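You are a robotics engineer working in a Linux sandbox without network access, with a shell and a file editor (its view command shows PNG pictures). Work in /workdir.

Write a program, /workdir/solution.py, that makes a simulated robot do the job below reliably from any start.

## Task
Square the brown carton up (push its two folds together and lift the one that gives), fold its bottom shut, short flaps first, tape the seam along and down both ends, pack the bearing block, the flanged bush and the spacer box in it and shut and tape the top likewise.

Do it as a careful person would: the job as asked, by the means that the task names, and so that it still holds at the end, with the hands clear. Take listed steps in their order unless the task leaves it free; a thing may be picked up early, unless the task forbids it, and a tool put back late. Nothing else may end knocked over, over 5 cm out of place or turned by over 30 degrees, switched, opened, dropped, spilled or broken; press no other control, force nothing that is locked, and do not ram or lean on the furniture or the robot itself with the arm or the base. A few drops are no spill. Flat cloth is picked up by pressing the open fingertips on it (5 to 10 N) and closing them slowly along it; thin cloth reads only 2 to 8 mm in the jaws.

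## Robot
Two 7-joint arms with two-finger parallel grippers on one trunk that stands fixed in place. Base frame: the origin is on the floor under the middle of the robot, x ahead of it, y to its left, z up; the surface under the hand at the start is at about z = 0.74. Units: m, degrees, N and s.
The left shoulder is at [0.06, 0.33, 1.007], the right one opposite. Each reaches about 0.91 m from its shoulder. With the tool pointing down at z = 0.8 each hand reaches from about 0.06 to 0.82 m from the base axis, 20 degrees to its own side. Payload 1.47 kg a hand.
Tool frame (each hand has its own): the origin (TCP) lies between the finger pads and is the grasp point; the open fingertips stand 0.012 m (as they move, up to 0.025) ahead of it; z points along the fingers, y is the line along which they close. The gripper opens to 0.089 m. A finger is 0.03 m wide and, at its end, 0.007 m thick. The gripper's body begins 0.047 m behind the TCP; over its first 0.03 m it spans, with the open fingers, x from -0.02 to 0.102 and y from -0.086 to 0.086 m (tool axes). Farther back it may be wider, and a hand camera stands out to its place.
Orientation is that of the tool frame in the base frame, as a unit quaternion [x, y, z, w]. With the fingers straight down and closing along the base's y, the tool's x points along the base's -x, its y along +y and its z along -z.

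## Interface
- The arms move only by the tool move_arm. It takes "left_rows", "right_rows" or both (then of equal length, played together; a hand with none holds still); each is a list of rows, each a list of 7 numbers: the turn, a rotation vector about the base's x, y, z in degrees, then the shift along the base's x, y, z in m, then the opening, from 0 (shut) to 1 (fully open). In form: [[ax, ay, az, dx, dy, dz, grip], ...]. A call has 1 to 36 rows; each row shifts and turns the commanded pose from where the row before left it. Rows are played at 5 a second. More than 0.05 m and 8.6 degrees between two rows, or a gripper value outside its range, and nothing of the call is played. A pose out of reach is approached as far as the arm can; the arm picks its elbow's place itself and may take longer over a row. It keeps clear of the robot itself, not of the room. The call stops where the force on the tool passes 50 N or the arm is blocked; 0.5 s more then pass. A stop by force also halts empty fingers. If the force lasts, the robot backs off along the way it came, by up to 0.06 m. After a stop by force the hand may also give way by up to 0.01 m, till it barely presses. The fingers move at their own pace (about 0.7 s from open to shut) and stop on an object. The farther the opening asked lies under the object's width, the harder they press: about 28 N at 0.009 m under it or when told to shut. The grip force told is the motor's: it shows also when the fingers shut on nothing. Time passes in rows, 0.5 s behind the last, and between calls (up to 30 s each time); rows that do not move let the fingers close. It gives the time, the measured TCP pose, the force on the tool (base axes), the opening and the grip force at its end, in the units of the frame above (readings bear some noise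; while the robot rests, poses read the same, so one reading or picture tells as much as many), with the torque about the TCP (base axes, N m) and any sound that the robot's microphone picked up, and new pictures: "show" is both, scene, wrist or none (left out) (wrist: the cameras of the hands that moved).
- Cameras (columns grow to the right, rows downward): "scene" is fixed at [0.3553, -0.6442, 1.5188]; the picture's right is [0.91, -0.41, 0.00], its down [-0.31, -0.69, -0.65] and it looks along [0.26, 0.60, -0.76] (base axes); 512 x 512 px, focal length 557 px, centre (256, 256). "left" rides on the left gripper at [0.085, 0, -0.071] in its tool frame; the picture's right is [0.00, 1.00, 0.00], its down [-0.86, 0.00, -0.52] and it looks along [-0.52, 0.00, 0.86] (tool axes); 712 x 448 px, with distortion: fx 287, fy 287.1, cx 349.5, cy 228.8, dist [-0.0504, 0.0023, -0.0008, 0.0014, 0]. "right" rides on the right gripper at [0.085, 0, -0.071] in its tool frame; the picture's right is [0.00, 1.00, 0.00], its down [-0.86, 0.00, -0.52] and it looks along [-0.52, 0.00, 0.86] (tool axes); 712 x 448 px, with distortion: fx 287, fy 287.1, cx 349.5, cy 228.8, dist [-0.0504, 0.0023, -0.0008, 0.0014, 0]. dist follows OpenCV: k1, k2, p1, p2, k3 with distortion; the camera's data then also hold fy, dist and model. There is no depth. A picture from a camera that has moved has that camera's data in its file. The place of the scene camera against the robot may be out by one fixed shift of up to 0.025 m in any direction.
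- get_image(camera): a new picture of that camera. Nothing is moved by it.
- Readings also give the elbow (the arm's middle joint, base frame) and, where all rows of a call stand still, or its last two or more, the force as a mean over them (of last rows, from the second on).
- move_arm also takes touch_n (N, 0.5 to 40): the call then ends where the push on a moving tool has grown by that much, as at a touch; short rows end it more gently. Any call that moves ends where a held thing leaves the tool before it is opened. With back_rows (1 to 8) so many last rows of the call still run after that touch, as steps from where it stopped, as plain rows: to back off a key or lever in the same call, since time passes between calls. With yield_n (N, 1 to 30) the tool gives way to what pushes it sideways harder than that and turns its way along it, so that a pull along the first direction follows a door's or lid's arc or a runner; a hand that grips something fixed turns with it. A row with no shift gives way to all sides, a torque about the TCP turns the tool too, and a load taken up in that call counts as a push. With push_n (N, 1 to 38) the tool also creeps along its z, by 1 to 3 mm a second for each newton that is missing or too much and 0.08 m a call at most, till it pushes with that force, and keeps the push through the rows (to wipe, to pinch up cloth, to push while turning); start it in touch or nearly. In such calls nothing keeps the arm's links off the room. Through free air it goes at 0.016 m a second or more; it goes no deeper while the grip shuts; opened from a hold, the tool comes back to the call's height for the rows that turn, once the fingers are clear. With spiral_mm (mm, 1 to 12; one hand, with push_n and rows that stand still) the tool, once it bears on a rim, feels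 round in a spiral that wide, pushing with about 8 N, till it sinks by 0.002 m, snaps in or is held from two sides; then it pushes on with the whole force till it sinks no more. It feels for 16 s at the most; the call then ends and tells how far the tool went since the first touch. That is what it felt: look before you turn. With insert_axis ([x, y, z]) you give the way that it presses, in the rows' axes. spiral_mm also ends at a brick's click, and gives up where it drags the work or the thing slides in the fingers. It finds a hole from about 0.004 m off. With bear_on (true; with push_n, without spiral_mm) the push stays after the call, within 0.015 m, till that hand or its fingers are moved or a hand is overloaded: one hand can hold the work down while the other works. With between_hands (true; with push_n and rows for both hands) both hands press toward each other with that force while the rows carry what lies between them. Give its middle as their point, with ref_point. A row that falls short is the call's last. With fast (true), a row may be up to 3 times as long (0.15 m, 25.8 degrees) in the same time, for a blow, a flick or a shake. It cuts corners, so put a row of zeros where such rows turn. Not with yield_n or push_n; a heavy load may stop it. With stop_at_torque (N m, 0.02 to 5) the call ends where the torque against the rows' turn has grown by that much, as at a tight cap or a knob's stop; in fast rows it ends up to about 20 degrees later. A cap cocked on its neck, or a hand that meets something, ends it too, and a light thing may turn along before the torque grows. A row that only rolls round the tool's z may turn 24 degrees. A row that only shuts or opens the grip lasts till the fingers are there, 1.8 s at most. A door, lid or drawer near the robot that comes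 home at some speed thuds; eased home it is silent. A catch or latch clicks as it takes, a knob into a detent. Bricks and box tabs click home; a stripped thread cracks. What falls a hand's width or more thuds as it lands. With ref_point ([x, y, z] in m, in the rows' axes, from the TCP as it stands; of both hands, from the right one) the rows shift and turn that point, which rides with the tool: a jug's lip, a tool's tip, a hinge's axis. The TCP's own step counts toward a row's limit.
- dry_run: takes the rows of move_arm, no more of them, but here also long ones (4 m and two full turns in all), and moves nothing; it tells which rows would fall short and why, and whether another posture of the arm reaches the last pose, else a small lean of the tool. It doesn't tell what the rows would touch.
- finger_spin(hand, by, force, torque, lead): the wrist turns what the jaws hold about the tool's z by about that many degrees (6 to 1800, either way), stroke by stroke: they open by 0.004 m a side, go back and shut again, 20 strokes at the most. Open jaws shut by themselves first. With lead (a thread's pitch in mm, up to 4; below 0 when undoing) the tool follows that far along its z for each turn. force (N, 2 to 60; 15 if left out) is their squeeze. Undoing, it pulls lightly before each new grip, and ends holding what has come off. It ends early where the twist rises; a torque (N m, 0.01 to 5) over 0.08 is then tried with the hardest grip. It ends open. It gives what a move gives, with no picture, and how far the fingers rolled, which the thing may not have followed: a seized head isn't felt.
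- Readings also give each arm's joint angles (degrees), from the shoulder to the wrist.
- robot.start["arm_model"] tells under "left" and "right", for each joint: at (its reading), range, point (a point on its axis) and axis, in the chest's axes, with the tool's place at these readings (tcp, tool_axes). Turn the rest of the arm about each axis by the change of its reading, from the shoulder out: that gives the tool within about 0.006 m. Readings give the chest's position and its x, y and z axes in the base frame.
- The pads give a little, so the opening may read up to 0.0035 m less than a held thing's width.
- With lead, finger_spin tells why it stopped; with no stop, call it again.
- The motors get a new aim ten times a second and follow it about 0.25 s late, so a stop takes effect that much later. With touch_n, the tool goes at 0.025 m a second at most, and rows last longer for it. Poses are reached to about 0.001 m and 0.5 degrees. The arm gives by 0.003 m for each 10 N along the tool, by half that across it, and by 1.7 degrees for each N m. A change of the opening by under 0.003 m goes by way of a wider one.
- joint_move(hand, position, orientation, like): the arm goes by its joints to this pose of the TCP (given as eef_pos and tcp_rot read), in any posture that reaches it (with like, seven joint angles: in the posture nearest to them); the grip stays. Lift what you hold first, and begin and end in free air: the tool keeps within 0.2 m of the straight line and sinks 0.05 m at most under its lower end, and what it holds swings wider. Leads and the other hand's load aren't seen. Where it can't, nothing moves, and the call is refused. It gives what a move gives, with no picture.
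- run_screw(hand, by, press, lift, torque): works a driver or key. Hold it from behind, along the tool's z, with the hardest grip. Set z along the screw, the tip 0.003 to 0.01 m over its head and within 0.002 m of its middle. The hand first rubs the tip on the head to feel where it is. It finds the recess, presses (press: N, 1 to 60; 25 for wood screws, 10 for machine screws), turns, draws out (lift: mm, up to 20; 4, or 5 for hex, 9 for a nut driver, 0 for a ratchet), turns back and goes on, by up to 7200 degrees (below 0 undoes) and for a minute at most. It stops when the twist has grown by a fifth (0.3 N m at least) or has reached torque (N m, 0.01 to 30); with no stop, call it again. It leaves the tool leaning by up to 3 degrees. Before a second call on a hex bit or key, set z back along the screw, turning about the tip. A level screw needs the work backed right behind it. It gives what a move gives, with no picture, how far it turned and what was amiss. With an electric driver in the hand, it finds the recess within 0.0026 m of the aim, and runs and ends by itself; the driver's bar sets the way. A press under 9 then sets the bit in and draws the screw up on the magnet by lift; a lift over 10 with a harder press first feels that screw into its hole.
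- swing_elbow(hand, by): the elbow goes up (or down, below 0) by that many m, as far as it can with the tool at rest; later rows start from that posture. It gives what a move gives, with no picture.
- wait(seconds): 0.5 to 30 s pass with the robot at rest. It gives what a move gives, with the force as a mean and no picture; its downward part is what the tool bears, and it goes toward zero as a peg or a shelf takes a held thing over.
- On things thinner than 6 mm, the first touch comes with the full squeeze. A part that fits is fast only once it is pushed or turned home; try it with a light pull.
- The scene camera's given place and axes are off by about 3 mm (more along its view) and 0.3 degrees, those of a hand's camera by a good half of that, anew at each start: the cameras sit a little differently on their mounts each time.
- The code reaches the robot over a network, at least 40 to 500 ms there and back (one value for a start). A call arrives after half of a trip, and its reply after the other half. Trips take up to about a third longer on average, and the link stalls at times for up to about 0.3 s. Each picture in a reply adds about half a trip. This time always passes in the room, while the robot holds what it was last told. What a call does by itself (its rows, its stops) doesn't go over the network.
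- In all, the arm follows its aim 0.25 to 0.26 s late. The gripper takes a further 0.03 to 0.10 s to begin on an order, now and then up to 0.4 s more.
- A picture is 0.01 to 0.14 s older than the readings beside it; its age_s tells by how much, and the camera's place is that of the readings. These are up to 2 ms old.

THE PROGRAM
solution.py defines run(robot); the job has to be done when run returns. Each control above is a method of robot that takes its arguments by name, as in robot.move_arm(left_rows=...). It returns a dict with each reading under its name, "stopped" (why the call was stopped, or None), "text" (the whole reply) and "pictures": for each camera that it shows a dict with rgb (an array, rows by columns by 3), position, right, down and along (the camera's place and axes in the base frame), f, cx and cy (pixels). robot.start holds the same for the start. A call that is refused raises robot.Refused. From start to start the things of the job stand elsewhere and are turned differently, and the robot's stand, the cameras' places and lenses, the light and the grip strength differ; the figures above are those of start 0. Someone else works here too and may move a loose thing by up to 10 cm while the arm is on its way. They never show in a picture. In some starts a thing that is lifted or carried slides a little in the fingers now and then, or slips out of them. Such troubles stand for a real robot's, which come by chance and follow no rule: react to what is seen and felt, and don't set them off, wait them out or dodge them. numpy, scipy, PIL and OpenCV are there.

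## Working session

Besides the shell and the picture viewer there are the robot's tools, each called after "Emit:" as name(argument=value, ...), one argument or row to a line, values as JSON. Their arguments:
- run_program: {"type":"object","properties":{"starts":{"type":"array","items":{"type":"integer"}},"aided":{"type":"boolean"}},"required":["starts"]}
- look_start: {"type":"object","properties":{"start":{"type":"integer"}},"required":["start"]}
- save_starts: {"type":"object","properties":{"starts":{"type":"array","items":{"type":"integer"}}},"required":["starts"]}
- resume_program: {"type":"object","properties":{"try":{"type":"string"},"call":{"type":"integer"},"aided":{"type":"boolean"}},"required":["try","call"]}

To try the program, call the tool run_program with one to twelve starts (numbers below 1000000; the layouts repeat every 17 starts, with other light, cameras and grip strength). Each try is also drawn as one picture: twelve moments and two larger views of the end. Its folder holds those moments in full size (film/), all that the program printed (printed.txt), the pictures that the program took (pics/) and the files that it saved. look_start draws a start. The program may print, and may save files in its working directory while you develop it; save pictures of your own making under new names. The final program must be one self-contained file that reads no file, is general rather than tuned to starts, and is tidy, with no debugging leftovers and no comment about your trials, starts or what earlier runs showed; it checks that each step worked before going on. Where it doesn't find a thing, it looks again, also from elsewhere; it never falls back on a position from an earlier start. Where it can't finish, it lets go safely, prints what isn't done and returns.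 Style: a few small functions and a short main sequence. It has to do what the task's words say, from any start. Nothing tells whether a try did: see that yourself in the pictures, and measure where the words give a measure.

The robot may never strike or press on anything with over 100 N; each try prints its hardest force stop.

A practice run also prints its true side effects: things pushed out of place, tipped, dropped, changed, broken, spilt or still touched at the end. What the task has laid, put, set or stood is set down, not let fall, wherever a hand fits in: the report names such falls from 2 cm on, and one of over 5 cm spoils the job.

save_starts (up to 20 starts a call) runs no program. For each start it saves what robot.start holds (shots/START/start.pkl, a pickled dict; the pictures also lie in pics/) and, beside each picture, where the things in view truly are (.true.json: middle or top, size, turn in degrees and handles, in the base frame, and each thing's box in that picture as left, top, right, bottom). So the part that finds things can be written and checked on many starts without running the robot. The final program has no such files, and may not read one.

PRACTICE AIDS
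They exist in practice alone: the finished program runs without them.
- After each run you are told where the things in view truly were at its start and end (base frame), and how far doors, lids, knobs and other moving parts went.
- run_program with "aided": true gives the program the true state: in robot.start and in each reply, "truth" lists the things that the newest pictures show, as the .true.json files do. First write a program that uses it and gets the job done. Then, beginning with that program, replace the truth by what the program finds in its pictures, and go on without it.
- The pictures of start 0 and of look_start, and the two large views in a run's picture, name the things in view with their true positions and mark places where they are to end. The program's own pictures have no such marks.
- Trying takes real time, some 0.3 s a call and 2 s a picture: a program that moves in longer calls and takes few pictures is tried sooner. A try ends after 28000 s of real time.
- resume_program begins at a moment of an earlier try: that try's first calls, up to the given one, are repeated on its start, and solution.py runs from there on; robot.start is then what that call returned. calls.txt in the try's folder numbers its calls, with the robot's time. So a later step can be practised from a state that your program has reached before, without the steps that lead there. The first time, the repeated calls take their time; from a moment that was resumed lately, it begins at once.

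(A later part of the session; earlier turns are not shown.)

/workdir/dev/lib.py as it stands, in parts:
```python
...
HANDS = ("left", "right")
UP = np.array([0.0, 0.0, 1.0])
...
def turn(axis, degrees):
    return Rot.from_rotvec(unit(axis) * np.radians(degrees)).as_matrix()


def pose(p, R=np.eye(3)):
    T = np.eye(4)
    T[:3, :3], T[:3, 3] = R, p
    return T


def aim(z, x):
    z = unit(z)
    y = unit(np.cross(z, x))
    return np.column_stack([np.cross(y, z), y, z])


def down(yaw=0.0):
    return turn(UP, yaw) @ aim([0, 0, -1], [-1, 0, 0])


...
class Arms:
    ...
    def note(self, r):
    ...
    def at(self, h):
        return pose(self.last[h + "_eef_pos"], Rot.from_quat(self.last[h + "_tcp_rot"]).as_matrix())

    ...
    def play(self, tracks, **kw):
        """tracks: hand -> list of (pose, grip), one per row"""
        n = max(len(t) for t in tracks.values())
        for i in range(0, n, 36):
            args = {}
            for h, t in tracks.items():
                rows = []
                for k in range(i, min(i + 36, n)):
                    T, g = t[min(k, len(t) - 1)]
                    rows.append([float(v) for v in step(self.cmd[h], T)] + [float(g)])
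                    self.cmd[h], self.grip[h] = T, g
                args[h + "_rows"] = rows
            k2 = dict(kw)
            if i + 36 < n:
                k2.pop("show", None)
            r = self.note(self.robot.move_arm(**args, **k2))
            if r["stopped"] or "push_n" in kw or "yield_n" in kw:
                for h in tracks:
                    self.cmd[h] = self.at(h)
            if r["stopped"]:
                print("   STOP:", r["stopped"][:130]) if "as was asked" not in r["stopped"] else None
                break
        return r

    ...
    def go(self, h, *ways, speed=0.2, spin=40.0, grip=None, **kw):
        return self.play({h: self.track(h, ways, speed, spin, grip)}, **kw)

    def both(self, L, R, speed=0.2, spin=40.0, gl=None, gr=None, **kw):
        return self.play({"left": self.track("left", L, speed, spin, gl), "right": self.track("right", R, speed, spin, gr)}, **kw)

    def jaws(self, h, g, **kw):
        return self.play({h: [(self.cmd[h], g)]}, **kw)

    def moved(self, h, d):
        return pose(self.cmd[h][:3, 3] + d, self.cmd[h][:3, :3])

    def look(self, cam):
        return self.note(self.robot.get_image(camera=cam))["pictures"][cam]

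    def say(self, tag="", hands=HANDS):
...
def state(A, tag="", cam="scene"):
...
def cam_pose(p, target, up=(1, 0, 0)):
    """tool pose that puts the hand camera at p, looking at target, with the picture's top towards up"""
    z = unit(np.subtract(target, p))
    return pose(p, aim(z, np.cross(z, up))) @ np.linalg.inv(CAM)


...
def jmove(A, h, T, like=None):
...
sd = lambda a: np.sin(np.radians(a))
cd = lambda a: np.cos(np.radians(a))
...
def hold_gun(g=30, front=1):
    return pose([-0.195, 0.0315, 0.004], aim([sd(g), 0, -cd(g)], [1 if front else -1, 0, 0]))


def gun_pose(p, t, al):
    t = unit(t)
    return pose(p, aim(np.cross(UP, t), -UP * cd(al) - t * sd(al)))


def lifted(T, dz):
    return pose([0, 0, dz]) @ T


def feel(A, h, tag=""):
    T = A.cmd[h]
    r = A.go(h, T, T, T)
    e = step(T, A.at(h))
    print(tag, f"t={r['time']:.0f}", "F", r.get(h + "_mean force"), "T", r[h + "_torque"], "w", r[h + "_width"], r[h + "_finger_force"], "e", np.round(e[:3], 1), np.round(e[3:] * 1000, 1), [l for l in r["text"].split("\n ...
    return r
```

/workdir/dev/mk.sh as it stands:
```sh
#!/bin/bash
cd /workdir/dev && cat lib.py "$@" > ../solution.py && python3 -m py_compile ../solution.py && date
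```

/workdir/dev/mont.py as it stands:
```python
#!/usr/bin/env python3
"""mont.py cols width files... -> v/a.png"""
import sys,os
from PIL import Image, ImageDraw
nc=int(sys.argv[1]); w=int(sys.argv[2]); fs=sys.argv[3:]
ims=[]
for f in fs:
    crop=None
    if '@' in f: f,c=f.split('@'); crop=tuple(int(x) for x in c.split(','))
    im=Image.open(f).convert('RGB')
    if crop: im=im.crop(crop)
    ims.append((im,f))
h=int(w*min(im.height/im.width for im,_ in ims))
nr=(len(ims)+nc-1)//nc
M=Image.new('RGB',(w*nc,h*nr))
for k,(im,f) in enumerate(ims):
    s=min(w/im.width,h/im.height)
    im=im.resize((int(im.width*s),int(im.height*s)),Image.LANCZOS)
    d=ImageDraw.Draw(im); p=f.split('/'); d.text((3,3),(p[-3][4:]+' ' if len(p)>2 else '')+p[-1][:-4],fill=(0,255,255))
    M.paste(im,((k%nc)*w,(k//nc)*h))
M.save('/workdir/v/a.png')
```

Emit:
resume_program(
  try="008_start5",
  call=33,
)

```text
start 5: the program ran to its end; ended at 68 s after 16 calls; force stops 0; side effects: carton left bottom is still touched; tape gun is still touched; picture: runs/009_start5/film.png
truly, at the start (base frame, m): brown carton middle [0.63, 0.005, 0.742], turned -90.0 degrees; bearing block middle [0.682, 0.145, 0.753], turned 7.0 degrees; brown carton inside top [0.585, 0.005, 0.818], turned -90.0 degrees; flanged bush middle [0.753, 0.316, 0.755], turned 25.0 degrees; spacer box middle [0.827, 0.238, 0.755], turned -4.0 degrees; brown carton back bottom flap middle [0.541, -0.145, 0.751], turned to 0.0 degrees (shut 90.0, open 0.0); brown carton right bottom flap middle [0.545, -0.17, 0.744], turned to -0.0 degrees (shut 90.0, open 0.0); brown carton front bottom flap middle [0.541, 0.005, 0.742], turned to 0.0 degrees (shut 90.0, open 0.0); brown carton left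 bottom flap middle [0.545, 0.03, 0.748], turned to 0.0 degrees (shut 90.0, open 0.0); brown carton back wall middle [0.63, -0.145, 0.751], turned to 178.0 degrees (shut 90.0, open 0.0); brown carton right wall middle [0.63, -0.17, 0.744], turned to 2.0 degrees (shut 90.0, open 0.0); brown carton left wall middle [0.63, 0.03, 0.748], turned to 2.0 degrees (shut 90.0, open 0.0); brown carton back top flap middle [0.719, -0.145, 0.751], turned to 0.0 degrees (shut 90.0, open 0.0); brown carton front top flap middle [0.719, 0.005, 0.742], turned to 0.0 degrees (shut 90.0, open 0.0); brown carton left top flap middle [0.715, 0.03, 0.748], turned to 0.0 degrees (shut 90.0, open 0.0); red tape gun middle [0.634, -0.406, 0.769], turned 10.0 degrees
truly, at the end (base frame, m): brown carton middle [0.632, 0.003, 0.742], turned -90.0 degrees; bearing block middle [0.682, 0.145, 0.753], turned 7.0 degrees; brown carton inside top [0.587, 0.004, 0.818], turned -90.0 degrees; flanged bush middle [0.753, 0.316, 0.755], turned 25.0 degrees; spacer box middle [0.827, 0.238, 0.755], turned -4.0 degrees; brown carton left bottom flap middle [0.547, 0.029, 0.748], turned to 0.5 degrees (shut 90.0, open 0.0); red tape gun middle [0.641, -0.056, 0.963], turned -90.0 degrees; brown carton front bottom flap middle [0.543, 0.004, 0.742], turned to -0.0 degrees (shut 90.0, open 0.0); brown carton left wall middle [0.632, 0.028, 0.748], turned to 2.0 degrees (shut 90.0, open 0.0); brown carton left top flap middle [0.717, 0.028, 0.748], turned to 0.0 degrees (shut 90.0, open 0.0); brown carton front top flap middle [0.721, 0.003, 0.742], turned to 0.0 degrees (shut 90.0, open 0.0); brown carton back bottom flap middle [0.542, -0.146, 0.751], turned to 0.0 degrees (shut 90.0, open 0.0); brown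 carton back wall middle [0.631, -0.147, 0.751], turned to 178.0 degrees (shut 90.0, open 0.0); brown carton right bottom flap middle [0.546, -0.171, 0.744], turned to 0.0 degrees (shut 90.0, open 0.0); brown carton right wall middle [0.631, -0.172, 0.744], turned to 2.0 degrees (shut 90.0, open 0.0); brown carton back top flap middle [0.72, -0.147, 0.751], turned to 0.0 degrees (shut 90.0, open 0.0)
truly, parts that move: brown carton back bottom flap turns from 90 (shut) to 0 (open) degrees: 0 at the start, 0 to 0 on the way, 0 at the end; brown carton right bottom flap turns from 90 (shut) to 0 (open) degrees: -0 at the start, -0 to -0 on the way, 0 at the end; brown carton front bottom flap turns from 90 (shut) to 0 (open) degrees: 0 at the start, -0.1 to 0 on the way, -0 at the end; brown carton left bottom flap turns from 90 (shut) to 0 (open) degrees: 0 at the start, 0 to 0.5 on the way, 0.5 at the end; brown carton back wall turns from 90 (shut) to 0 (open) degrees: 178 at the start, 178 to 178 on the way, 178 at the end; brown carton right wall turns from 90 (shut) to 0 (open) degrees: 2 at the start, 2 to 2 on the way, 2 at the end; brown carton left wall turns from 90 (shut) to 0 (open) degrees: 2 at the start, 2 to 2 on the way, 2 at the end; brown carton back top flap turns from 90 (shut) to 0 (open) degrees: 0 at the start, 0 to 0 on the way, 0 at the end
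press t=55 F [-4.18, 3.87, 13.49] T [-0.12, 0.07, -0.06] w 0.0001 22.2 e [-0.6 -0.2 -0.4] [-0.6  0.2  5.4] []
on t=59 F [-0.07, -0.43, 2.95] T [-0.19, 0.01, -0.03] w 0.022 27.7 e [-0.  -0.1 -0.1] [-1.7  1.4  0.1] []
lift 0.008 t=62 F [0.17, 0.04, -4.03] T [0.2, 0.01, -0.03] w 0.022 27.9 e [ 0.6 -0.2 -0. ] [-1.6  0.9 -0.7] []
lift 0.02 t=64 F [-0.05, 0.13, -4.21] T [0.18, -0.01, -0.01] w 0.022 27.3 e [ 0.6 -0.2 -0. ] [-1.3  0.5 -0.6] []
lift 0.05 t=67 F [-0.04, -0.21, -3.84] T [0.19, -0.02, -0.04] w 0.022 28.4 e [ 0.6 -0.2 -0. ] [-1.1  1.2 -1.3] []
press t=68 F [-4.01, 3.11, 13.18] T [-0.14, 0.08, -0.06] w 0.0001 21.8 e [-0.5 -0.1 -0.5] [-0.2 -0.1  5.4] []
```

```bash
cd /workdir/runs/009_start5; /workdir/dev/mont.py 3 600 $(ls pics/*.png | tail -3)
```

```text
(no output)
```

View /workdir/v/a.png

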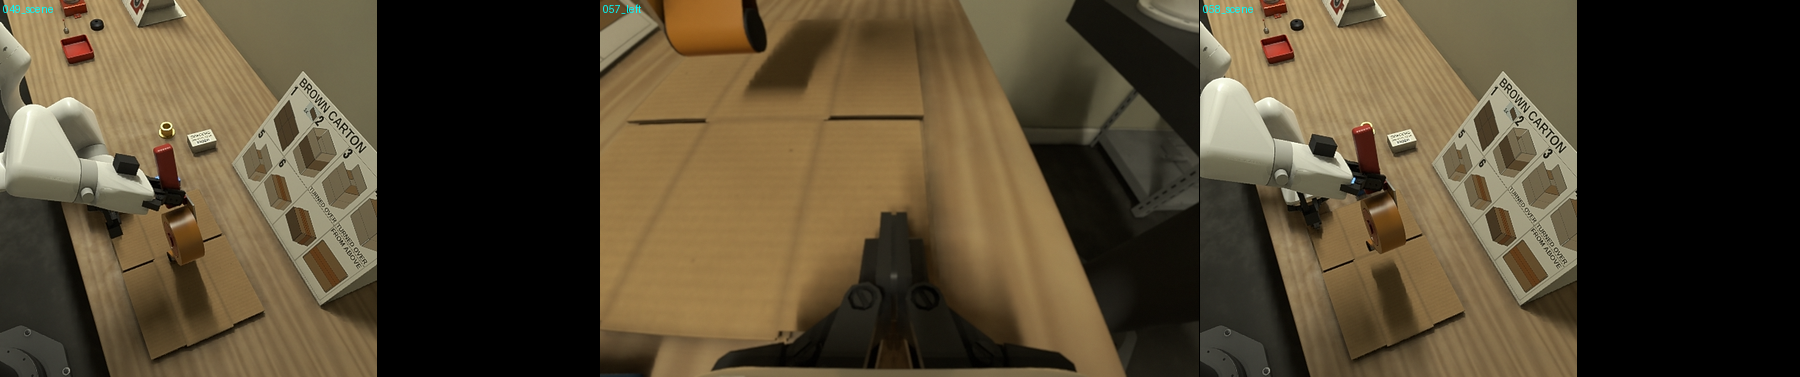

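```bash
cd /workdir/dev && cat ../runs/009_start5/calls.txt | tail -3; cat > e5.py <<'EOF'

def run(robot):
    A = Arms(robot)
    H = hold_gun()
    t = [0, 1, 0]
    W = lambda y, z, al: gun_pose([0.64, y, z], t, al) @ H
    z = 0.7645
    for al, y0, d in ((0, -0.17, 0.005), (-20, -0.13, 0.003), (-37, -0.13, 0.004)):
        A.go("right", W(y0, z + 0.03, al), W(y0, z + 0.005, al)); A.say(); print(A.last["right_joint angles"])
        A.go("right", W(y0, z - d, al), speed=0.02); feel(A, "right", f"press {al}")
        r = A.go("right", W(y0 + 0.06, z - d, al), speed=0.03); feel(A, "right", "rolled")
        A.go("right", W(y0 + 0.06, z + 0.03, al), speed=0.03); feel(A, "right", "lifted")
        A.look("left")
    A.look("scene")
EOF
./mk.sh e5.py
```

```text
47 67.0 s get_image
48 67.1 s get_image
49 68.3 s move_arm
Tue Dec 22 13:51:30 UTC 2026
```

Emit:
resume_program(
  try="009_start5",
  call=49,
)

```text
start 5: the program ran to its end; ended at 103 s after 25 calls; force stops 0; side effects: carton left bottom is still touched; tape gun is still touched; picture: runs/010_start5/film.png
truly, at the start (base frame, m): brown carton middle [0.63, 0.005, 0.742], turned -90.0 degrees; bearing block middle [0.682, 0.145, 0.753], turned 7.0 degrees; brown carton inside top [0.585, 0.005, 0.818], turned -90.0 degrees; flanged bush middle [0.753, 0.316, 0.755], turned 25.0 degrees; spacer box middle [0.827, 0.238, 0.755], turned -4.0 degrees; brown carton back bottom flap middle [0.541, -0.145, 0.751], turned to 0.0 degrees (shut 90.0, open 0.0); brown carton right bottom flap middle [0.545, -0.17, 0.744], turned to -0.0 degrees (shut 90.0, open 0.0); brown carton front bottom flap middle [0.541, 0.005, 0.742], turned to 0.0 degrees (shut 90.0, open 0.0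); brown carton left bottom flap middle [0.545, 0.03, 0.748], turned to 0.0 degrees (shut 90.0, open 0.0); brown carton back wall middle [0.63, -0.145, 0.751], turned to 178.0 degrees (shut 90.0, open 0.0); brown carton right wall middle [0.63, -0.17, 0.744], turned to 2.0 degrees (shut 90.0, open 0.0); brown carton left wall middle [0.63, 0.03, 0.748], turned to 2.0 degrees (shut 90.0, open 0.0); brown carton back top flap middle [0.719, -0.145, 0.751], turned to 0.0 degrees (shut 90.0, open 0.0); brown carton front top flap middle [0.719, 0.005, 0.742], turned to 0.0 degrees (shut 90.0, open 0.0); brown carton left top flap middle [0.715, 0.03, 0.748], turned to 0.0 degrees (shut 90.0, open 0.0); red tape gun middle [0.634, -0.406, 0.769], turned 10.0 degrees
truly, at the end (base frame, m): brown carton middle [0.632, 0.003, 0.742], turned -90.0 degrees; bearing block middle [0.682, 0.145, 0.753], turned 7.0 degrees; brown carton inside top [0.588, 0.003, 0.818], turned -90.0 degrees; flanged bush middle [0.753, 0.316, 0.755], turned 25.0 degrees; spacer box middle [0.827, 0.238, 0.755], turned -4.0 degrees; brown carton left bottom flap middle [0.547, 0.028, 0.748], turned to 0.4 degrees (shut 90.0, open 0.0); red tape gun middle [0.641, -0.194, 0.877], turned 90.0 degrees; brown carton front bottom flap middle [0.543, 0.003, 0.742], turned to -0.0 degrees (shut 90.0, open 0.0); brown carton left wall middle [0.632, 0.028, 0.748], turned to 2.0 degrees (shut 90.0, open 0.0); brown carton right wall middle [0.631, -0.172, 0.744], turned to 2.0 degrees (shut 90.0, open 0.0); brown carton back wall middle [0.631, -0.147, 0.751], turned to 178.0 degrees (shut 90.0, open 0.0); brown carton left top flap middle [0.717, 0.027, 0.748], turned to 0.0 degrees (shut 90.0, open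 0.0); brown carton right top flap middle [0.716, -0.173, 0.744], turned to 0.0 degrees (shut 90.0, open 0.0); brown carton front top flap middle [0.721, 0.002, 0.742], turned to 0.0 degrees (shut 90.0, open 0.0); brown carton back top flap middle [0.72, -0.148, 0.751], turned to 0.0 degrees (shut 90.0, open 0.0); brown carton back bottom flap middle [0.542, -0.147, 0.751], turned to 0.0 degrees (shut 90.0, open 0.0)
truly, parts that move: brown carton back bottom flap turns from 90 (shut) to 0 (open) degrees: 0 at the start, 0 to 0 on the way, 0 at the end; brown carton right bottom flap turns from 90 (shut) to 0 (open) degrees: -0 at the start, -0 to -0 on the way, 0 at the end; brown carton front bottom flap turns from 90 (shut) to 0 (open) degrees: 0 at the start, 0 to 0 on the way, -0 at the end; brown carton left bottom flap turns from 90 (shut) to 0 (open) degrees: 0 at the start, 0 to 0.5 on the way, 0.4 at the end; brown carton back wall turns from 90 (shut) to 0 (open) degrees: 178 at the start, 178 to 178 on the way, 178 at the end; brown carton right wall turns from 90 (shut) to 0 (open) degrees: 2 at the start, 2 to 2 on the way, 2 at the end; brown carton left wall turns from 90 (shut) to 0 (open) degrees: 2 at the start, 2 to 2 on the way, 2 at the end; brown carton back top flap turns from 90 (shut) to 0 (open) degrees: 0 at the start, 0 to 0 on the way, 0 at the end
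 t=70.9 | l p=[0.5298 0.0798 0.7714] e=[0.1 0.  0. ] ea=0.2 F=[-3.2, 3.0, 13.2] w=0.0001 | r p=[ 0.6373 -0.199   0.9653] e=[1.3 2.5 0.8] ea=0.2 F=[-0.2, -1.0, -4.2] w=0.022
[89.3, 33.9, -73.6, 117.4, 150.0, 3.6, 66.6]
press 0 t=73 F [-0.13, -0.98, 4.03] T [0.22, 0.08, 0.03] w 0.022 28.1 e [ 0.4 -0.1 -0. ] [0.7 0.8 5.3] []
rolled t=77 F [0.21, -0.68, 4.44] T [0.25, 0.03, -0.03] w 0.022 27.8 e [ 0.4 -0.2 -0. ] [0.5 0.5 5.3] []
lifted t=81 F [0.11, -0.08, -4.32] T [0.06, 0.0, -0.01] w 0.022 28.0 e [0.  0.1 0. ] [ 0.1  0.  -0.6] []
 t=82.5 | l p=[0.53   0.0796 0.7714] e=[ 0.3 -0.2  0. ] ea=0.1 F=[-2.8, 2.3, 13.2] w=0.0001 | r p=[ 0.6355 -0.2249  0.9416] e=[-0.5  1.4 -0.4] ea=0.5 F=[-0.3, -0.5, -4.0] w=0.022
[81.5, 22.0, -70.5, 125.8, 151.4, 18.7, 68.7]
press -20 t=85 F [0.18, -0.59, 2.61] T [0.52, -0.05, -0.03] w 0.022 27.3 e [ 0.8 -0.1  0.3] [-0.3 -0.1  1.1] []
rolled t=88 F [0.02, -0.3, 2.01] T [0.55, -0.02, 0.0] w 0.022 27.8 e [0.8 0.  0.3] [ 0.  -0.8  0.8] []
lifted t=91 F [-0.19, 0.31, -4.12] T [-0.02, 0.04, -0.01] w 0.022 27.1 e [ 0.2 -0.   0.3] [-0.5 -0.5 -0.4] []
 t=93.1 | l p=[0.5302 0.0795 0.7714] e=[ 0.5 -0.3  0. ] ea=0.1 F=[-2.5, 3.0, 12.4] w=0.0001 | r p=[ 0.6364 -0.2744  0.9047] e=[ 0.4 -1.9 -1.6] ea=0.2 F=[-0.1, -0.5, -5.3] w=0.022
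[64.0, 21.1, -62.9, 133.2, 144.6, 40.4, 81.0]
press -37 t=96 F [0.61, -0.68, 1.01] T [0.54, -0.02, -0.05] w 0.022 28.1 e [ 1.1 -0.2  0.1] [-0.9 -1.1 -0.1] []
rolled t=99 F [-0.1, 0.42, 0.07] T [0.54, 0.02, 0.02] w 0.022 27.6 e [ 1.  -0.1  0.1] [-0.8 -0.9  0.1] []
lifted t=102 F [-0.05, -0.21, -4.14] T [-0.13, 0.02, 0.0] w 0.022 27.6 e [-0.1 -0.1  0.1] [-0.1 -0.2 -0.4] []
```

```bash
cd /workdir/runs/010_start5 && /workdir/dev/mont.py 2 600 $(ls pics/*.png | tail -4)
```

```text
(no output)
```

View /workdir/v/a.png

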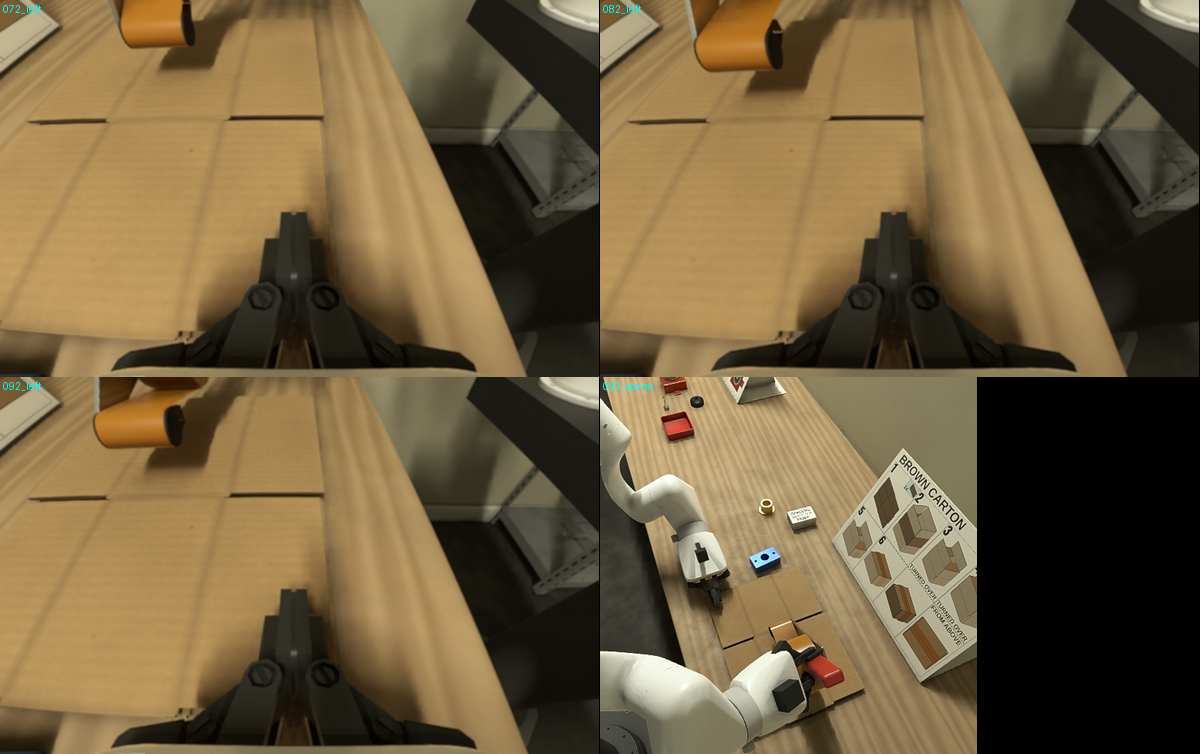

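```bash
cd /workdir/dev && cat > e5.py <<'EOF'

def run(robot):
    A = Arms(robot)
    H = hold_gun()
    A.go("left", A.moved("left", [0, 0, 0.05])); A.cmd["left"] = A.at("left")
    A.go("left", cam_pose([0.52, 0.25, 0.93], [0.62, 0.0, 0.80], [0, 0, 1]), grip=1)
    t = [-1, 0, 0]
    W = lambda x, z, al: gun_pose([x, 0.028, z], t, al) @ H
    z = 0.762
    for al, x0, d in ((40, 0.64, 0.005), (0, 0.64, 0.005), (-25, 0.62, 0.004)):
        A.go("right", W(x0, z + 0.05, al), W(x0, z + 0.005, al)); A.say(); print(A.last["right_joint angles"])
        A.go("right", W(x0, z - d, al), speed=0.02); feel(A, "right", f"press {al}")
        r = A.go("right", W(0.59, z - d, al), speed=0.03); feel(A, "right", "rolled")
        r = A.go("right", W(0.55, z - d, al), speed=0.03); feel(A, "right", "rolled")
        A.go("right", W(0.55, z + 0.03, al), speed=0.03); feel(A, "right", "lifted")
        A.look("left")
    A.look("scene")
EOF
./mk.sh e5.py
```

```text
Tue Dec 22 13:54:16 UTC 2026
```

Emit:
resume_program(
  try="009_start5",
  call=49,
)

```text
start 5: the program ran to its end; ended at 116 s after 33 calls; force stops 0; side effects: tape gun is still touched; picture: runs/011_start5/film.png
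truly, at the start (base frame, m): brown carton middle [0.63, 0.005, 0.742], turned -90.0 degrees; bearing block middle [0.682, 0.145, 0.753], turned 7.0 degrees; brown carton inside top [0.585, 0.005, 0.818], turned -90.0 degrees; flanged bush middle [0.753, 0.316, 0.755], turned 25.0 degrees; spacer box middle [0.827, 0.238, 0.755], turned -4.0 degrees; brown carton back bottom flap middle [0.541, -0.145, 0.751], turned to 0.0 degrees (shut 90.0, open 0.0); brown carton right bottom flap middle [0.545, -0.17, 0.744], turned to -0.0 degrees (shut 90.0, open 0.0); brown carton front bottom flap middle [0.541, 0.005, 0.742], turned to 0.0 degrees (shut 90.0, open 0.0); brown carton left bottom flap middle [0.545, 0.03, 0.748], turned to 0.0 degrees (shut 90.0, open 0.0); brown carton back wall middle [0.63, -0.145, 0.751], turned to 178.0 degrees (shut 90.0, open 0.0); brown carton right wall middle [0.63, -0.17, 0.744], turned to 2.0 degrees (shut 90.0, open 0.0); brown carton left wall middle [0.63, 0.03, 0.748], turned to 2.0 degrees (shut 90.0, open 0.0); brown carton back top flap middle [0.719, -0.145, 0.751], turned to 0.0 degrees (shut 90.0, open 0.0); brown carton front top flap middle [0.719, 0.005, 0.742], turned to 0.0 degrees (shut 90.0, open 0.0); brown carton left top flap middle [0.715, 0.03, 0.748], turned to 0.0 degrees (shut 90.0, open 0.0); red tape gun middle [0.634, -0.406, 0.769], turned 10.0 degrees
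truly, at the end (base frame, m): brown carton middle [0.632, 0.003, 0.742], turned -90.0 degrees; bearing block middle [0.682, 0.145, 0.753], turned 7.0 degrees; brown carton inside top [0.587, 0.003, 0.818], turned -90.0 degrees; flanged bush middle [0.753, 0.316, 0.755], turned 25.0 degrees; spacer box middle [0.827, 0.238, 0.755], turned -4.0 degrees; red tape gun middle [0.642, 0.029, 0.946], turned -180.0 degrees; brown carton left bottom flap middle [0.547, 0.029, 0.748], turned to 0.4 degrees (shut 90.0, open 0.0); brown carton left wall middle [0.632, 0.028, 0.748], turned to 2.0 degrees (shut 90.0, open 0.0); brown carton front bottom flap middle [0.543, 0.004, 0.742], turned to 0.0 degrees (shut 90.0, open 0.0); brown carton left top flap middle [0.717, 0.028, 0.748], turned to 0.0 degrees (shut 90.0, open 0.0); brown carton front top flap middle [0.721, 0.003, 0.742], turned to 0.0 degrees (shut 90.0, open 0.0); brown carton back wall middle [0.631, -0.147, 0.751], turned to 178.0 degrees (shut 90.0, open 0.0); brown carton back top flap middle [0.72, -0.147, 0.751], turned to 0.0 degrees (shut 90.0, open 0.0); brown carton back bottom flap middle [0.542, -0.146, 0.751], turned to 0.0 degrees (shut 90.0, open 0.0); brown carton right wall middle [0.631, -0.172, 0.744], turned to 2.0 degrees (shut 90.0, open 0.0); brown carton right bottom flap middle [0.546, -0.171, 0.744], turned to 0.0 degrees (shut 90.0, open 0.0)
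truly, parts that move: brown carton back bottom flap turns from 90 (shut) to 0 (open) degrees: 0 at the start, 0 to 0 on the way, 0 at the end; brown carton right bottom flap turns from 90 (shut) to 0 (open) degrees: -0 at the start, -0 to -0 on the way, 0 at the end; brown carton front bottom flap turns from 90 (shut) to 0 (open) degrees: 0 at the start, 0 to 0 on the way, 0 at the end; brown carton left bottom flap turns from 90 (shut) to 0 (open) degrees: 0 at the start, 0 to 0.5 on the way, 0.4 at the end; brown carton back wall turns from 90 (shut) to 0 (open) degrees: 178 at the start, 178 to 178 on the way, 178 at the end; brown carton right wall turns from 90 (shut) to 0 (open) degrees: 2 at the start, 2 to 2 on the way, 2 at the end; brown carton left wall turns from 90 (shut) to 0 (open) degrees: 2 at the start, 2 to 2 on the way, 2 at the end; brown carton back top flap turns from 90 (shut) to 0 (open) degrees: 0 at the start, 0 to 0 on the way, 0 at the end
 t=74.3 | l p=[0.5507 0.179  0.8517] e=[ 1.5  2.  -0.3] ea=0.4 F=[1.4, 0.3, 0.2] w=0.0887 | r p=[0.5386 0.0237 0.9361] e=[-0.2 -0.3 -0.5] ea=0.7 F=[0.0, 0.7, -3.9] w=0.022
[96.9, 42.7, -81.0, 129.2, 125.1, 75.0, 16.0]
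press 40 t=77 F [-0.87, 0.08, 4.39] T [-0.06, -0.42, 0.02] w 0.022 27.8 e [-0.2 -1.4  0.1] [1.2 0.3 4.3] []
rolled t=80 F [0.55, 0.51, 3.66] T [-0.09, -0.65, 0.02] w 0.022 28.0 e [-0.3 -1.7  0.1] [ 1.  -1.2  3.4] []
rolled t=84 F [0.89, 0.38, 2.88] T [-0.04, -0.55, 0.04] w 0.022 27.5 e [-0.3 -1.5  0.1] [ 1.4 -0.2  3.3] []
lifted t=86 F [-0.04, 0.17, -4.02] T [-0.02, 0.31, -0.04] w 0.022 28.5 e [-0.2  0.  -0. ] [ 0.6 -1.2 -0.2] []
 t=88.8 | l p=[0.5508 0.179  0.8517] e=[ 1.6  2.  -0.3] ea=0.4 F=[-0.1, 0.5, 0.8] w=0.0887 | r p=[0.6714 0.0237 0.9614] e=[-0.1 -0.3 -0.6] ea=0.4 F=[-0.7, 1.1, -4.0] w=0.022
[52.2, 54.7, -61.7, 80.2, 106.2, 92.1, 69.2]
press 0 t=91 F [0.36, 0.68, 5.36] T [-0.02, 0.36, 0.0] w 0.022 28.0 e [-0.   0.3  0.1] [ 0.3 -1.   5.7] []
rolled t=95 F [0.2, 0.63, 4.55] T [-0.03, 0.25, -0.06] w 0.022 27.5 e [0.1 0.2 0. ] [ 1.5 -1.2  5.8] []
rolled t=98 F [0.48, 0.3, 6.17] T [-0.08, 0.27, -0.01] w 0.022 27.9 e [0.1 0.2 0. ] [ 1.3 -1.   5.4] []
lifted t=102 F [-0.1, 0.29, -4.23] T [0.01, 0.12, -0.01] w 0.022 27.7 e [-0.2  0.1  0. ] [ 0.1 -1.3  1. ] []
 t=103.5 | l p=[0.5508 0.1788 0.8517] e=[ 1.6  1.8 -0.3] ea=0.4 F=[0.9, -0.1, -0.1] w=0.0887 | r p=[0.7165 0.0237 0.9771] e=[-14.5  -0.3  46.7] ea=2.7 F=[-1.6, 0.8, -3.9] w=0.022
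[19.0, 75.6, -50.5, 22.2, 110.4, 99.3, 110.3]
press -25 t=106 F [-0.1, -0.2, -4.18] T [-0.03, -0.05, 0.01] w 0.022 28.4 e [ 0.2 -2.4  0.4] [-14.7  -1.3  46.5] []
rolled t=109 F [0.07, -0.07, -4.36] T [-0.01, -0.07, 0.0] w 0.022 28.0 e [ 0.2 -2.4  0.4] [-14.5   0.1  46.4] []
rolled t=113 F [0.23, 0.15, -4.2] T [-0.03, -0.07, 0.02] w 0.022 27.9 e [ 0.1 -2.4  0.3] [-13.8  -0.6  45.8] []
lifted t=116 F [-0.09, 0.03, -4.51] T [-0.02, -0.08, 0.0] w 0.022 28.2 e [ 0.1 -2.4  0.3] [-13.8  -0.5  46.9] []
```

```bash
cd /workdir/runs/011_start5 && /workdir/dev/mont.py 2 600 $(ls pics/*.png | tail -4)
```

```text
(no output)
```

View /workdir/v/a.png

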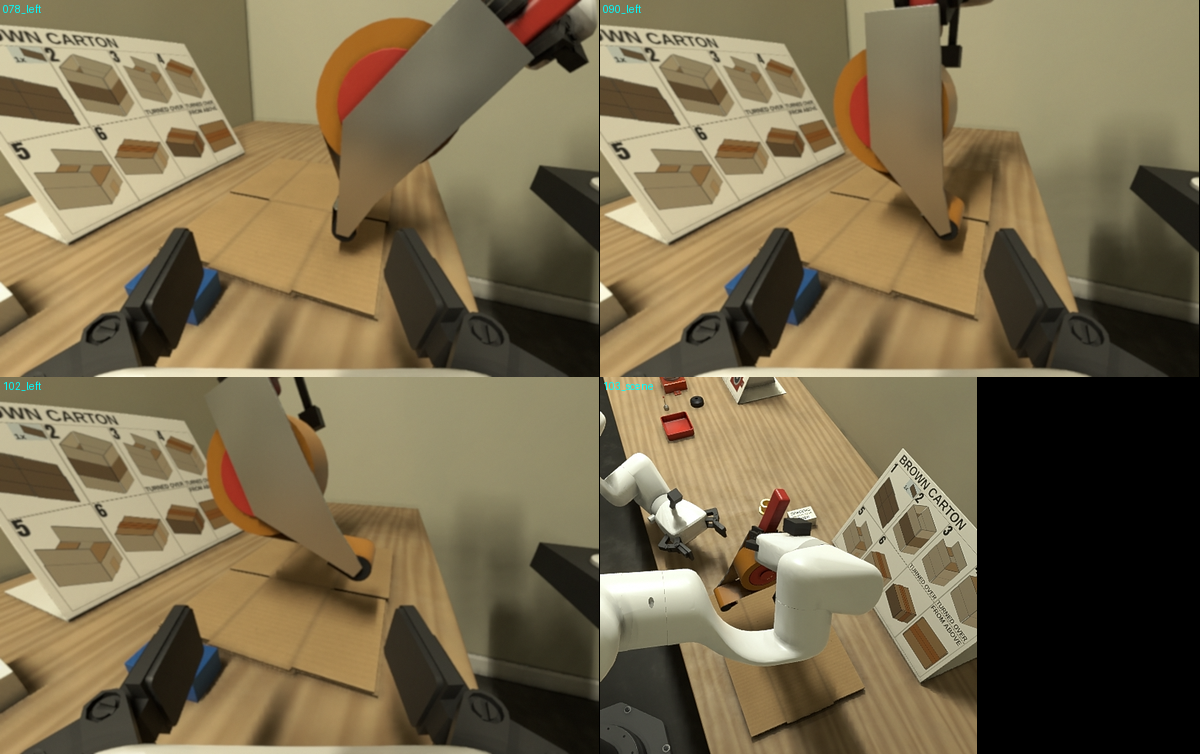

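```bash
cd /workdir/dev && python3 - <<'EOF'
s=open('lib.py').read()
s=s.replace('''            if r["stopped"] or "push_n" in kw or "yield_n" in kw:
                for h in tracks:
''','''            tail = [l for l in r["text"].split("chest axes")[1].split("\\n")[1:] if l and not l.startswith("stopped") and "pics/" not in l]
            if tail:
                print("   TEXT:", " / ".join(tail)[:260])
            if r["stopped"] or "push_n" in kw or "yield_n" in kw or "short" in " ".join(tail):
                for h in HANDS:
''')
s+='''

def tip_ahead(g):
    return float(np.interp(g, [0, 0.2, 0.5, 0.65, 0.8, 1], [0.0245, 0.0252, 0.0237, 0.0216, 0.0185, 0.0126]))


def place(p, R, point):
    return pose(np.asarray(p, float) - R @ point, R)


def inward(side, tilt):
    """tool leaning outward by tilt, camera toward the middle; side +1 left, -1 right"""
    return aim([0, -side * sd(tilt), -cd(tilt)], [0, -side * cd(tilt), sd(tilt)])
'''
open('lib.py','w').write(s)
EOF
cat > e6.py <<'EOF'

def run(robot):
    A = Arms(robot)
    c = A.truth["brown carton"]
    C = pose([c["centre"][0], c["centre"][1], 0.74], turn(UP, c["yaw"] + 90))
    # drag to the work place
    W = pose([0.56, -0.01, 0.74])
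    jmove(A, "left", W @ pose([0, 0.2, 0.2], inward(1, 10)))
    jmove(A, "right", C @ pose([0, -0.075, 0.15], down(180)))
    print(A.last["left_joint angles"], A.last["right_joint angles"])
    A.go("right", C @ pose([0, -0.075, 0.03], down(180)))
    A.go("right", C @ pose([0, -0.075, 0.021], down(180)), speed=0.02); feel(A, "right")
    A.go("right", W @ pose([0, -0.085, 0.021], down(180)), speed=0.05); feel(A, "right")
    A.go("right", W @ pose([0, -0.075, 0.1], down(180))); state(A, "dragged", "right")
    b = A.truth["bearing block"]
    B = pose(np.add(b["centre"], [0, 0, 0.015]), down(b["yaw"] + 180))
    A.go("left", lifted(B, 0.06), B, grip=0.7); A.jaws("left", 0); A.go("left", lifted(B, 0.01), pose([0.5, 0.36, B[2, 3] + 0.01], B[:3, :3]), pose([0.5, 0.36, B[2, 3]], B[:3, :3]))
    A.jaws("left", 0.7); A.go("left", A.moved("left", [0, 0, 0.08]))
    g = 0.6
    E = np.array([0.015, 0, tip_ahead(g)])
    L = lambda y, z, f: W @ place([0, y, z], inward(1, f), E)
    R = lambda y, z, f: W @ place([0, y, z], inward(-1, f), E)
    A.both([L(0.1, 0.05, 6)], [R(-0.275, 0.05, 16)], gl=g, gr=g)
    A.both([L(0.1, 0.008, 6)], [R(-0.275, 0.013, 16)]); A.say()
    A.both([L(0.1, 0.002, 6)], [R(-0.275, 0.008, 16)], speed=0.02); A.say()
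    A.go("right", R(-0.245, 0.008, 16), speed=0.03); A.say(); state(A, "touch", "left")
    for y, z in ((-0.24, 0.014), (-0.235, 0.018), (-0.23, 0.02), (-0.225, 0.02), (-0.22, 0.02), (-0.21, 0.02)):
        A.go("right", R(y, z, 16), speed=0.02); A.say(); state(A, f"push {y}", "left")
        if A.truth["brown carton left wall"]["now"] > 4:
            break
    def at(th):
        f = np.interp(th, [20, 50, 110], [6, 18, 66])
        h = 0.03 * sd(f) + np.interp(th, [20, 40, 110], [-0.001, 0.001, 0.004])
        y = 0.1 + (0.0035 * np.tan(np.radians(th / 2)) - max(0, h - 0.007) / np.tan(np.radians(th)))
        r = 0.148
        return L(y, h, f), R(-0.1 - r * cd(th) + 0.002, 0.0035 + r * sd(th), np.interp(th, [10, 90], [16, 0]))
    def sweep(a, b):
        P = [at(t) for t in np.linspace(a, b, int(abs(b - a) / 3) + 2)]
        A.play({"left": [(p[0], g) for p in P], "right": [(p[1], g) for p in P]})
    A.go("right", at(15)[1], speed=0.05); state(A, "15", "right")
    for a, b in ((15, 45), (45, 75), (75, 90), (90, 107), (107, 90)):
        sweep(a, b); state(A, f"sweep {b}", "right"); print(A.last["left_joint angles"], A.last["right_joint angles"])
    A.both([A.moved("left", [0, 0.03, 0.02])], [A.moved("right", [0, -0.03, 0.02])], speed=0.03); state(A, "released")
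EOF
./mk.sh e6.py
```

```text
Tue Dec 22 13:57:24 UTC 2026
```

Emit:
run_program(
  starts=[5],
  aided=true,
)

```text
start 5: the program ran to its end; ended at 51 s after 39 calls; force stops 0; side effects: none; picture: runs/012_start5/film.png
truly, at the start (base frame, m): brown carton middle [0.63, 0.005, 0.742], turned -90.0 degrees; bearing block middle [0.682, 0.145, 0.753], turned 7.0 degrees; brown carton inside top [0.585, 0.005, 0.818], turned -90.0 degrees; flanged bush middle [0.753, 0.316, 0.755], turned 25.0 degrees; spacer box middle [0.827, 0.238, 0.755], turned -4.0 degrees; brown carton back bottom flap middle [0.541, -0.145, 0.751], turned to 0.0 degrees (shut 90.0, open 0.0); brown carton right bottom flap middle [0.545, -0.17, 0.744], turned to -0.0 degrees (shut 90.0, open 0.0); brown carton front bottom flap middle [0.541, 0.005, 0.742], turned to 0.0 degrees (shut 90.0, open 0.0); brown carton left bottom flap middle [0.545, 0.03, 0.748], turned to 0.0 degrees (shut 90.0, open 0.0); brown carton back wall middle [0.63, -0.145, 0.751], turned to 178.0 degrees (shut 90.0, open 0.0); brown carton right wall middle [0.63, -0.17, 0.744], turned to 2.0 degrees (shut 90.0, open 0.0); brown carton left wall middle [0.63, 0.03, 0.748], turned to 2.0 degrees (shut 90.0, open 0.0); brown carton back top flap middle [0.719, -0.145, 0.751], turned to 0.0 degrees (shut 90.0, open 0.0); brown carton front top flap middle [0.719, 0.005, 0.742], turned to 0.0 degrees (shut 90.0, open 0.0); brown carton left top flap middle [0.715, 0.03, 0.748], turned to 0.0 degrees (shut 90.0, open 0.0); red tape gun middle [0.634, -0.406, 0.769], turned 10.0 degrees
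truly, at the end (base frame, m): bearing block middle [0.5, 0.361, 0.753], turned 7.0 degrees; flanged bush middle [0.753, 0.316, 0.755], turned 25.0 degrees; spacer box middle [0.827, 0.238, 0.755], turned -4.0 degrees; brown carton left wall middle [0.569, 0.067, 0.803], turned to 51.0 degrees (shut 90.0, open 0.0); brown carton back wall middle [0.57, -0.082, 0.862], turned to 129.0 degrees (shut 90.0, open 0.0); brown carton left bottom flap middle [0.484, 0.066, 0.803], turned to 0.0 degrees (shut 90.0, open 0.0); brown carton left top flap middle [0.654, 0.067, 0.803], turned to 0.0 degrees (shut 90.0, open 0.0); brown carton back bottom flap middle [0.481, -0.082, 0.862], turned to 0.0 degrees (shut 90.0, open 0.0); brown carton right wall middle [0.57, -0.136, 0.801], turned to 51.0 degrees (shut 90.0, open 0.0); brown carton back top flap middle [0.659, -0.082, 0.862], turned to 0.0 degrees (shut 90.0, open 0.0); brown carton right bottom flap middle [0.485, -0.137, 0.801], turned to -0.0 degrees (shut 90.0, open 0.0); brown carton right top flap middle [0.655, -0.136, 0.801], turned to -0.0 degrees (shut 90.0, open 0.0); red tape gun middle [0.634, -0.406, 0.769], turned 10.0 degrees; leaflet middle [0.969, -0.07, 0.873], turned -90.0 degrees
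truly, parts that move: brown carton back bottom flap turns from 90 (shut) to 0 (open) degrees: 0 at the start, 0 to 0 on the way, 0 at the end; brown carton right bottom flap turns from 90 (shut) to 0 (open) degrees: -0 at the start, -0 to -0 on the way, -0 at the end; brown carton front bottom flap turns from 90 (shut) to 0 (open) degrees: 0 at the start, 0 to 0.1 on the way, 0 at the end; brown carton left bottom flap turns from 90 (shut) to 0 (open) degrees: 0 at the start, 0 to 0 on the way, 0 at the end; brown carton back wall turns from 90 (shut) to 0 (open) degrees: 178 at the start, 68.8 to 178 on the way, 129 at the end; brown carton right wall turns from 90 (shut) to 0 (open) degrees: 2 at the start, 2 to 111.2 on the way, 51 at the end; brown carton left wall turns from 90 (shut) to 0 (open) degrees: 2 at the start, 2 to 111.2 on the way, 51 at the end; brown carton back top flap turns from 90 (shut) to 0 (open) degrees: 0 at the start, 0 to 0 on the way, 0 at the end
walls L/R/B 2.0 2.0 178.0 | bot LRFB 0.0 -0.0 0.1 0.0 | top 0.0 ? 0.0 0.0 | [0.57, -0.008, 0.742] yaw -90.0 tilt 0 | F [-0.7, 2.2, 2.7] [-0.5, -5.4, 2.5]
 t=32.4 | l p=[0.5613 0.1115 0.7635] e=[1.3 4.3 0.9] ea=0.3 F=[0.4, 4.1, 3.7] w=0.0541 | r p=[ 0.5597 -0.2753  0.7716] e=[-0.3 -4.7  0.3] ea=0.4 F=[0.4, -6.6, 0.4] w=0.0528
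## push -0.24 t=32 walls L/R/B 2.0 2.0 178.0 | bot LRFB 0.0 -0.0 0.1 0.0 | top 0.0 ? 0.0 0.0 | ? | F [0.4, 4.1, 3.7] [0.4, -6.6, 0.4]
 t=33.5 | l p=[0.5616 0.1131 0.7635] e=[1.6 5.9 0.9] ea=0.6 F=[-1.1, 8.0, 3.1] w=0.0541 | r p=[ 0.5597 -0.2731  0.7758] e=[-0.3 -7.5  0.5] ea=0.5 F=[0.3, -10.3, -0.1] w=0.0528
## push -0.235 t=34 walls L/R/B 3.9 3.9 176.1 | bot LRFB 0.0 -0.0 0.1 0.0 | top 0.0 ? 0.0 0.0 | ? | F [-1.1, 8.0, 3.1] [0.3, -10.3, -0.1]
 t=34.7 | l p=[0.5619 0.1154 0.7634] e=[1.9 8.2 0.8] ea=0.7 F=[-0.8, 10.5, 4.0] w=0.0541 | r p=[ 0.5609 -0.2703  0.7773] e=[ 0.9 -9.7 -0. ] ea=0.8 F=[0.7, -14.1, 0.9] w=0.0528
## push -0.23 t=35 walls L/R/B 6.2 6.2 173.8 | bot LRFB 0.0 -0.0 0.1 0.0 | top 0.0 ? 0.0 0.0 | ? | F [-0.8, 10.5, 4.0] [0.7, -14.1, 0.9]
## 15 t=36 walls L/R/B 6.3 6.3 173.7 | bot LRFB 0.0 -0.0 0.1 0.0 | top 0.0 ? 0.0 0.0 | ? | F [-0.9, 5.3, 3.9] [-0.4, -2.9, 0.2]
## sweep 45 t=39 walls L/R/B 46.5 46.5 133.5 | bot LRFB 0.0 -0.0 0.1 0.0 | top 0.0 ? 0.0 0.0 | ? | F [0.9, 3.9, -1.3] [-0.8, -3.7, 0.2]
[18.8, 29.0, 1.4, 115.5, 26.3, 32.7, -91.6] [27.9, 14.4, -21.0, 117.4, 18.4, 49.4, -94.6]
## sweep 75 t=42 walls L/R/B 81.3 81.3 98.7 | bot LRFB 0.0 -0.0 0.1 0.0 | top 0.0 ? 0.1 0.0 | ? | F [0.3, 0.9, -1.3] [-0.6, -1.6, 2.2]
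[-0.4, 31.2, 14.5, 116.3, 54.0, 37.8, -123.5] [34.9, 14.1, -19.0, 110.0, 9.2, 56.1, -78.7]
## sweep 90 t=44 walls L/R/B 95.6 95.6 84.4 | bot LRFB 0.0 -0.0 0.1 0.0 | top 0.0 -0.0 0.1 0.0 | ? | F [-0.2, 2.2, -0.7] [-0.4, -1.4, 2.8]
[-9.0, 35.0, 18.3, 115.1, 62.8, 45.5, -135.9] [41.3, 17.1, -20.9, 105.1, 7.2, 59.0, -72.5]
## sweep 107 t=46 walls L/R/B 111.2 111.2 68.8 | bot LRFB 0.0 -0.0 0.1 0.0 | top 0.0 -0.0 0.1 0.0 | ? | F [0.4, 2.0, -1.6] [-0.8, 0.0, 6.3]
[-16.8, 41.6, 20.5, 112.4, 67.6, 56.0, -145.2] [43.0, 21.0, -18.7, 100.4, 8.0, 59.8, -68.8]
## sweep 90 t=49 walls L/R/B 93.6 93.6 86.4 | bot LRFB 0.0 -0.0 0.1 0.0 | top 0.0 -0.0 0.1 0.0 | ? | F [-0.4, 2.0, -0.2] [0.4, -2.1, 4.3]
[-9.2, 35.0, 18.6, 115.3, 62.9, 45.2, -135.9] [40.3, 17.4, -19.8, 104.7, 7.0, 59.0, -72.5]
## released t=51 walls L/R/B 51.0 51.0 129.0 | bot LRFB 0.0 -0.0 0.0 0.0 | top 0.0 -0.0 0.0 0.0 | ? | F [-0.6, -0.6, -0.3] [-0.9, -0.5, 0.0]
```

```bash
cd /workdir/dev && tail -7 ../runs/012_start5/calls.txt; cat > e7.py <<'EOF'

def run(robot):
    A = Arms(robot)
    W = pose([0.56, -0.01, 0.74])
    g = 0.6
    A.grip = dict(left=g, right=g)
    E = np.array([0.015, 0, tip_ahead(g)])
    L = lambda y, z, f: W @ place([0, y, z], inward(1, f), E)
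    R = lambda y, z, f: W @ place([0, y, z], inward(-1, f), E)
    def at(th):
        f = np.interp(th, [20, 50, 110], [6, 18, 66])
        h = 0.03 * sd(f) + np.interp(th, [20, 40, 110], [-0.001, 0.001, 0.004])
        y = 0.1 + (0.0035 * np.tan(np.radians(th / 2)) - max(0, h - 0.007) / np.tan(np.radians(th)))
        r = 0.148
        return L(y, h, f), R(-0.1 - r * cd(th) + 0.002, 0.0035 + r * sd(th), np.interp(th, [10, 90], [16, 0]))
    A.cmd["left"], A.cmd["right"] = at(107)
    def sweep(a, b, left=True, st=3):
        P = [at(t) for t in np.linspace(a, b, int(abs(b - a) / st) + 2)]
        T = {"right": [(p[1], g) for p in P]}
        if left: T["left"] = [(p[0], g) for p in P]
        A.play(T); feel(A, "right")
        state(A, f"sweep {b}", "right")
    sweep(107, 75); sweep(75, 40, st=2)
    sweep(40, 107); A.note(robot.wait(seconds=30)); feel(A, "right")
    sweep(107, 75); sweep(75, 40, st=2)
    sweep(40, 107)
    A.go("left", A.moved("left", [0, 0.17, 0.03]), speed=0.1); state(A, "left away", "right")
    sweep(107, 140, False); sweep(140, 170, False); A.look("scene")
    sweep(170, 140, False); sweep(140, 110, False); sweep(110, 90, False);
    A.go("right", A.moved("right", [0, -0.03, 0.02]), speed=0.02); state(A, "released", "right")
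    A.note(robot.wait(seconds=30)); state(A, "later", "right")
EOF
./mk.sh e7.py
```

```text
33 44.5 s get_image
34 46.5 s move_arm
35 46.6 s get_image
36 48.7 s move_arm
37 48.8 s get_image
38 50.8 s move_arm
39 50.9 s get_image
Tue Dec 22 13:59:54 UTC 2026
```

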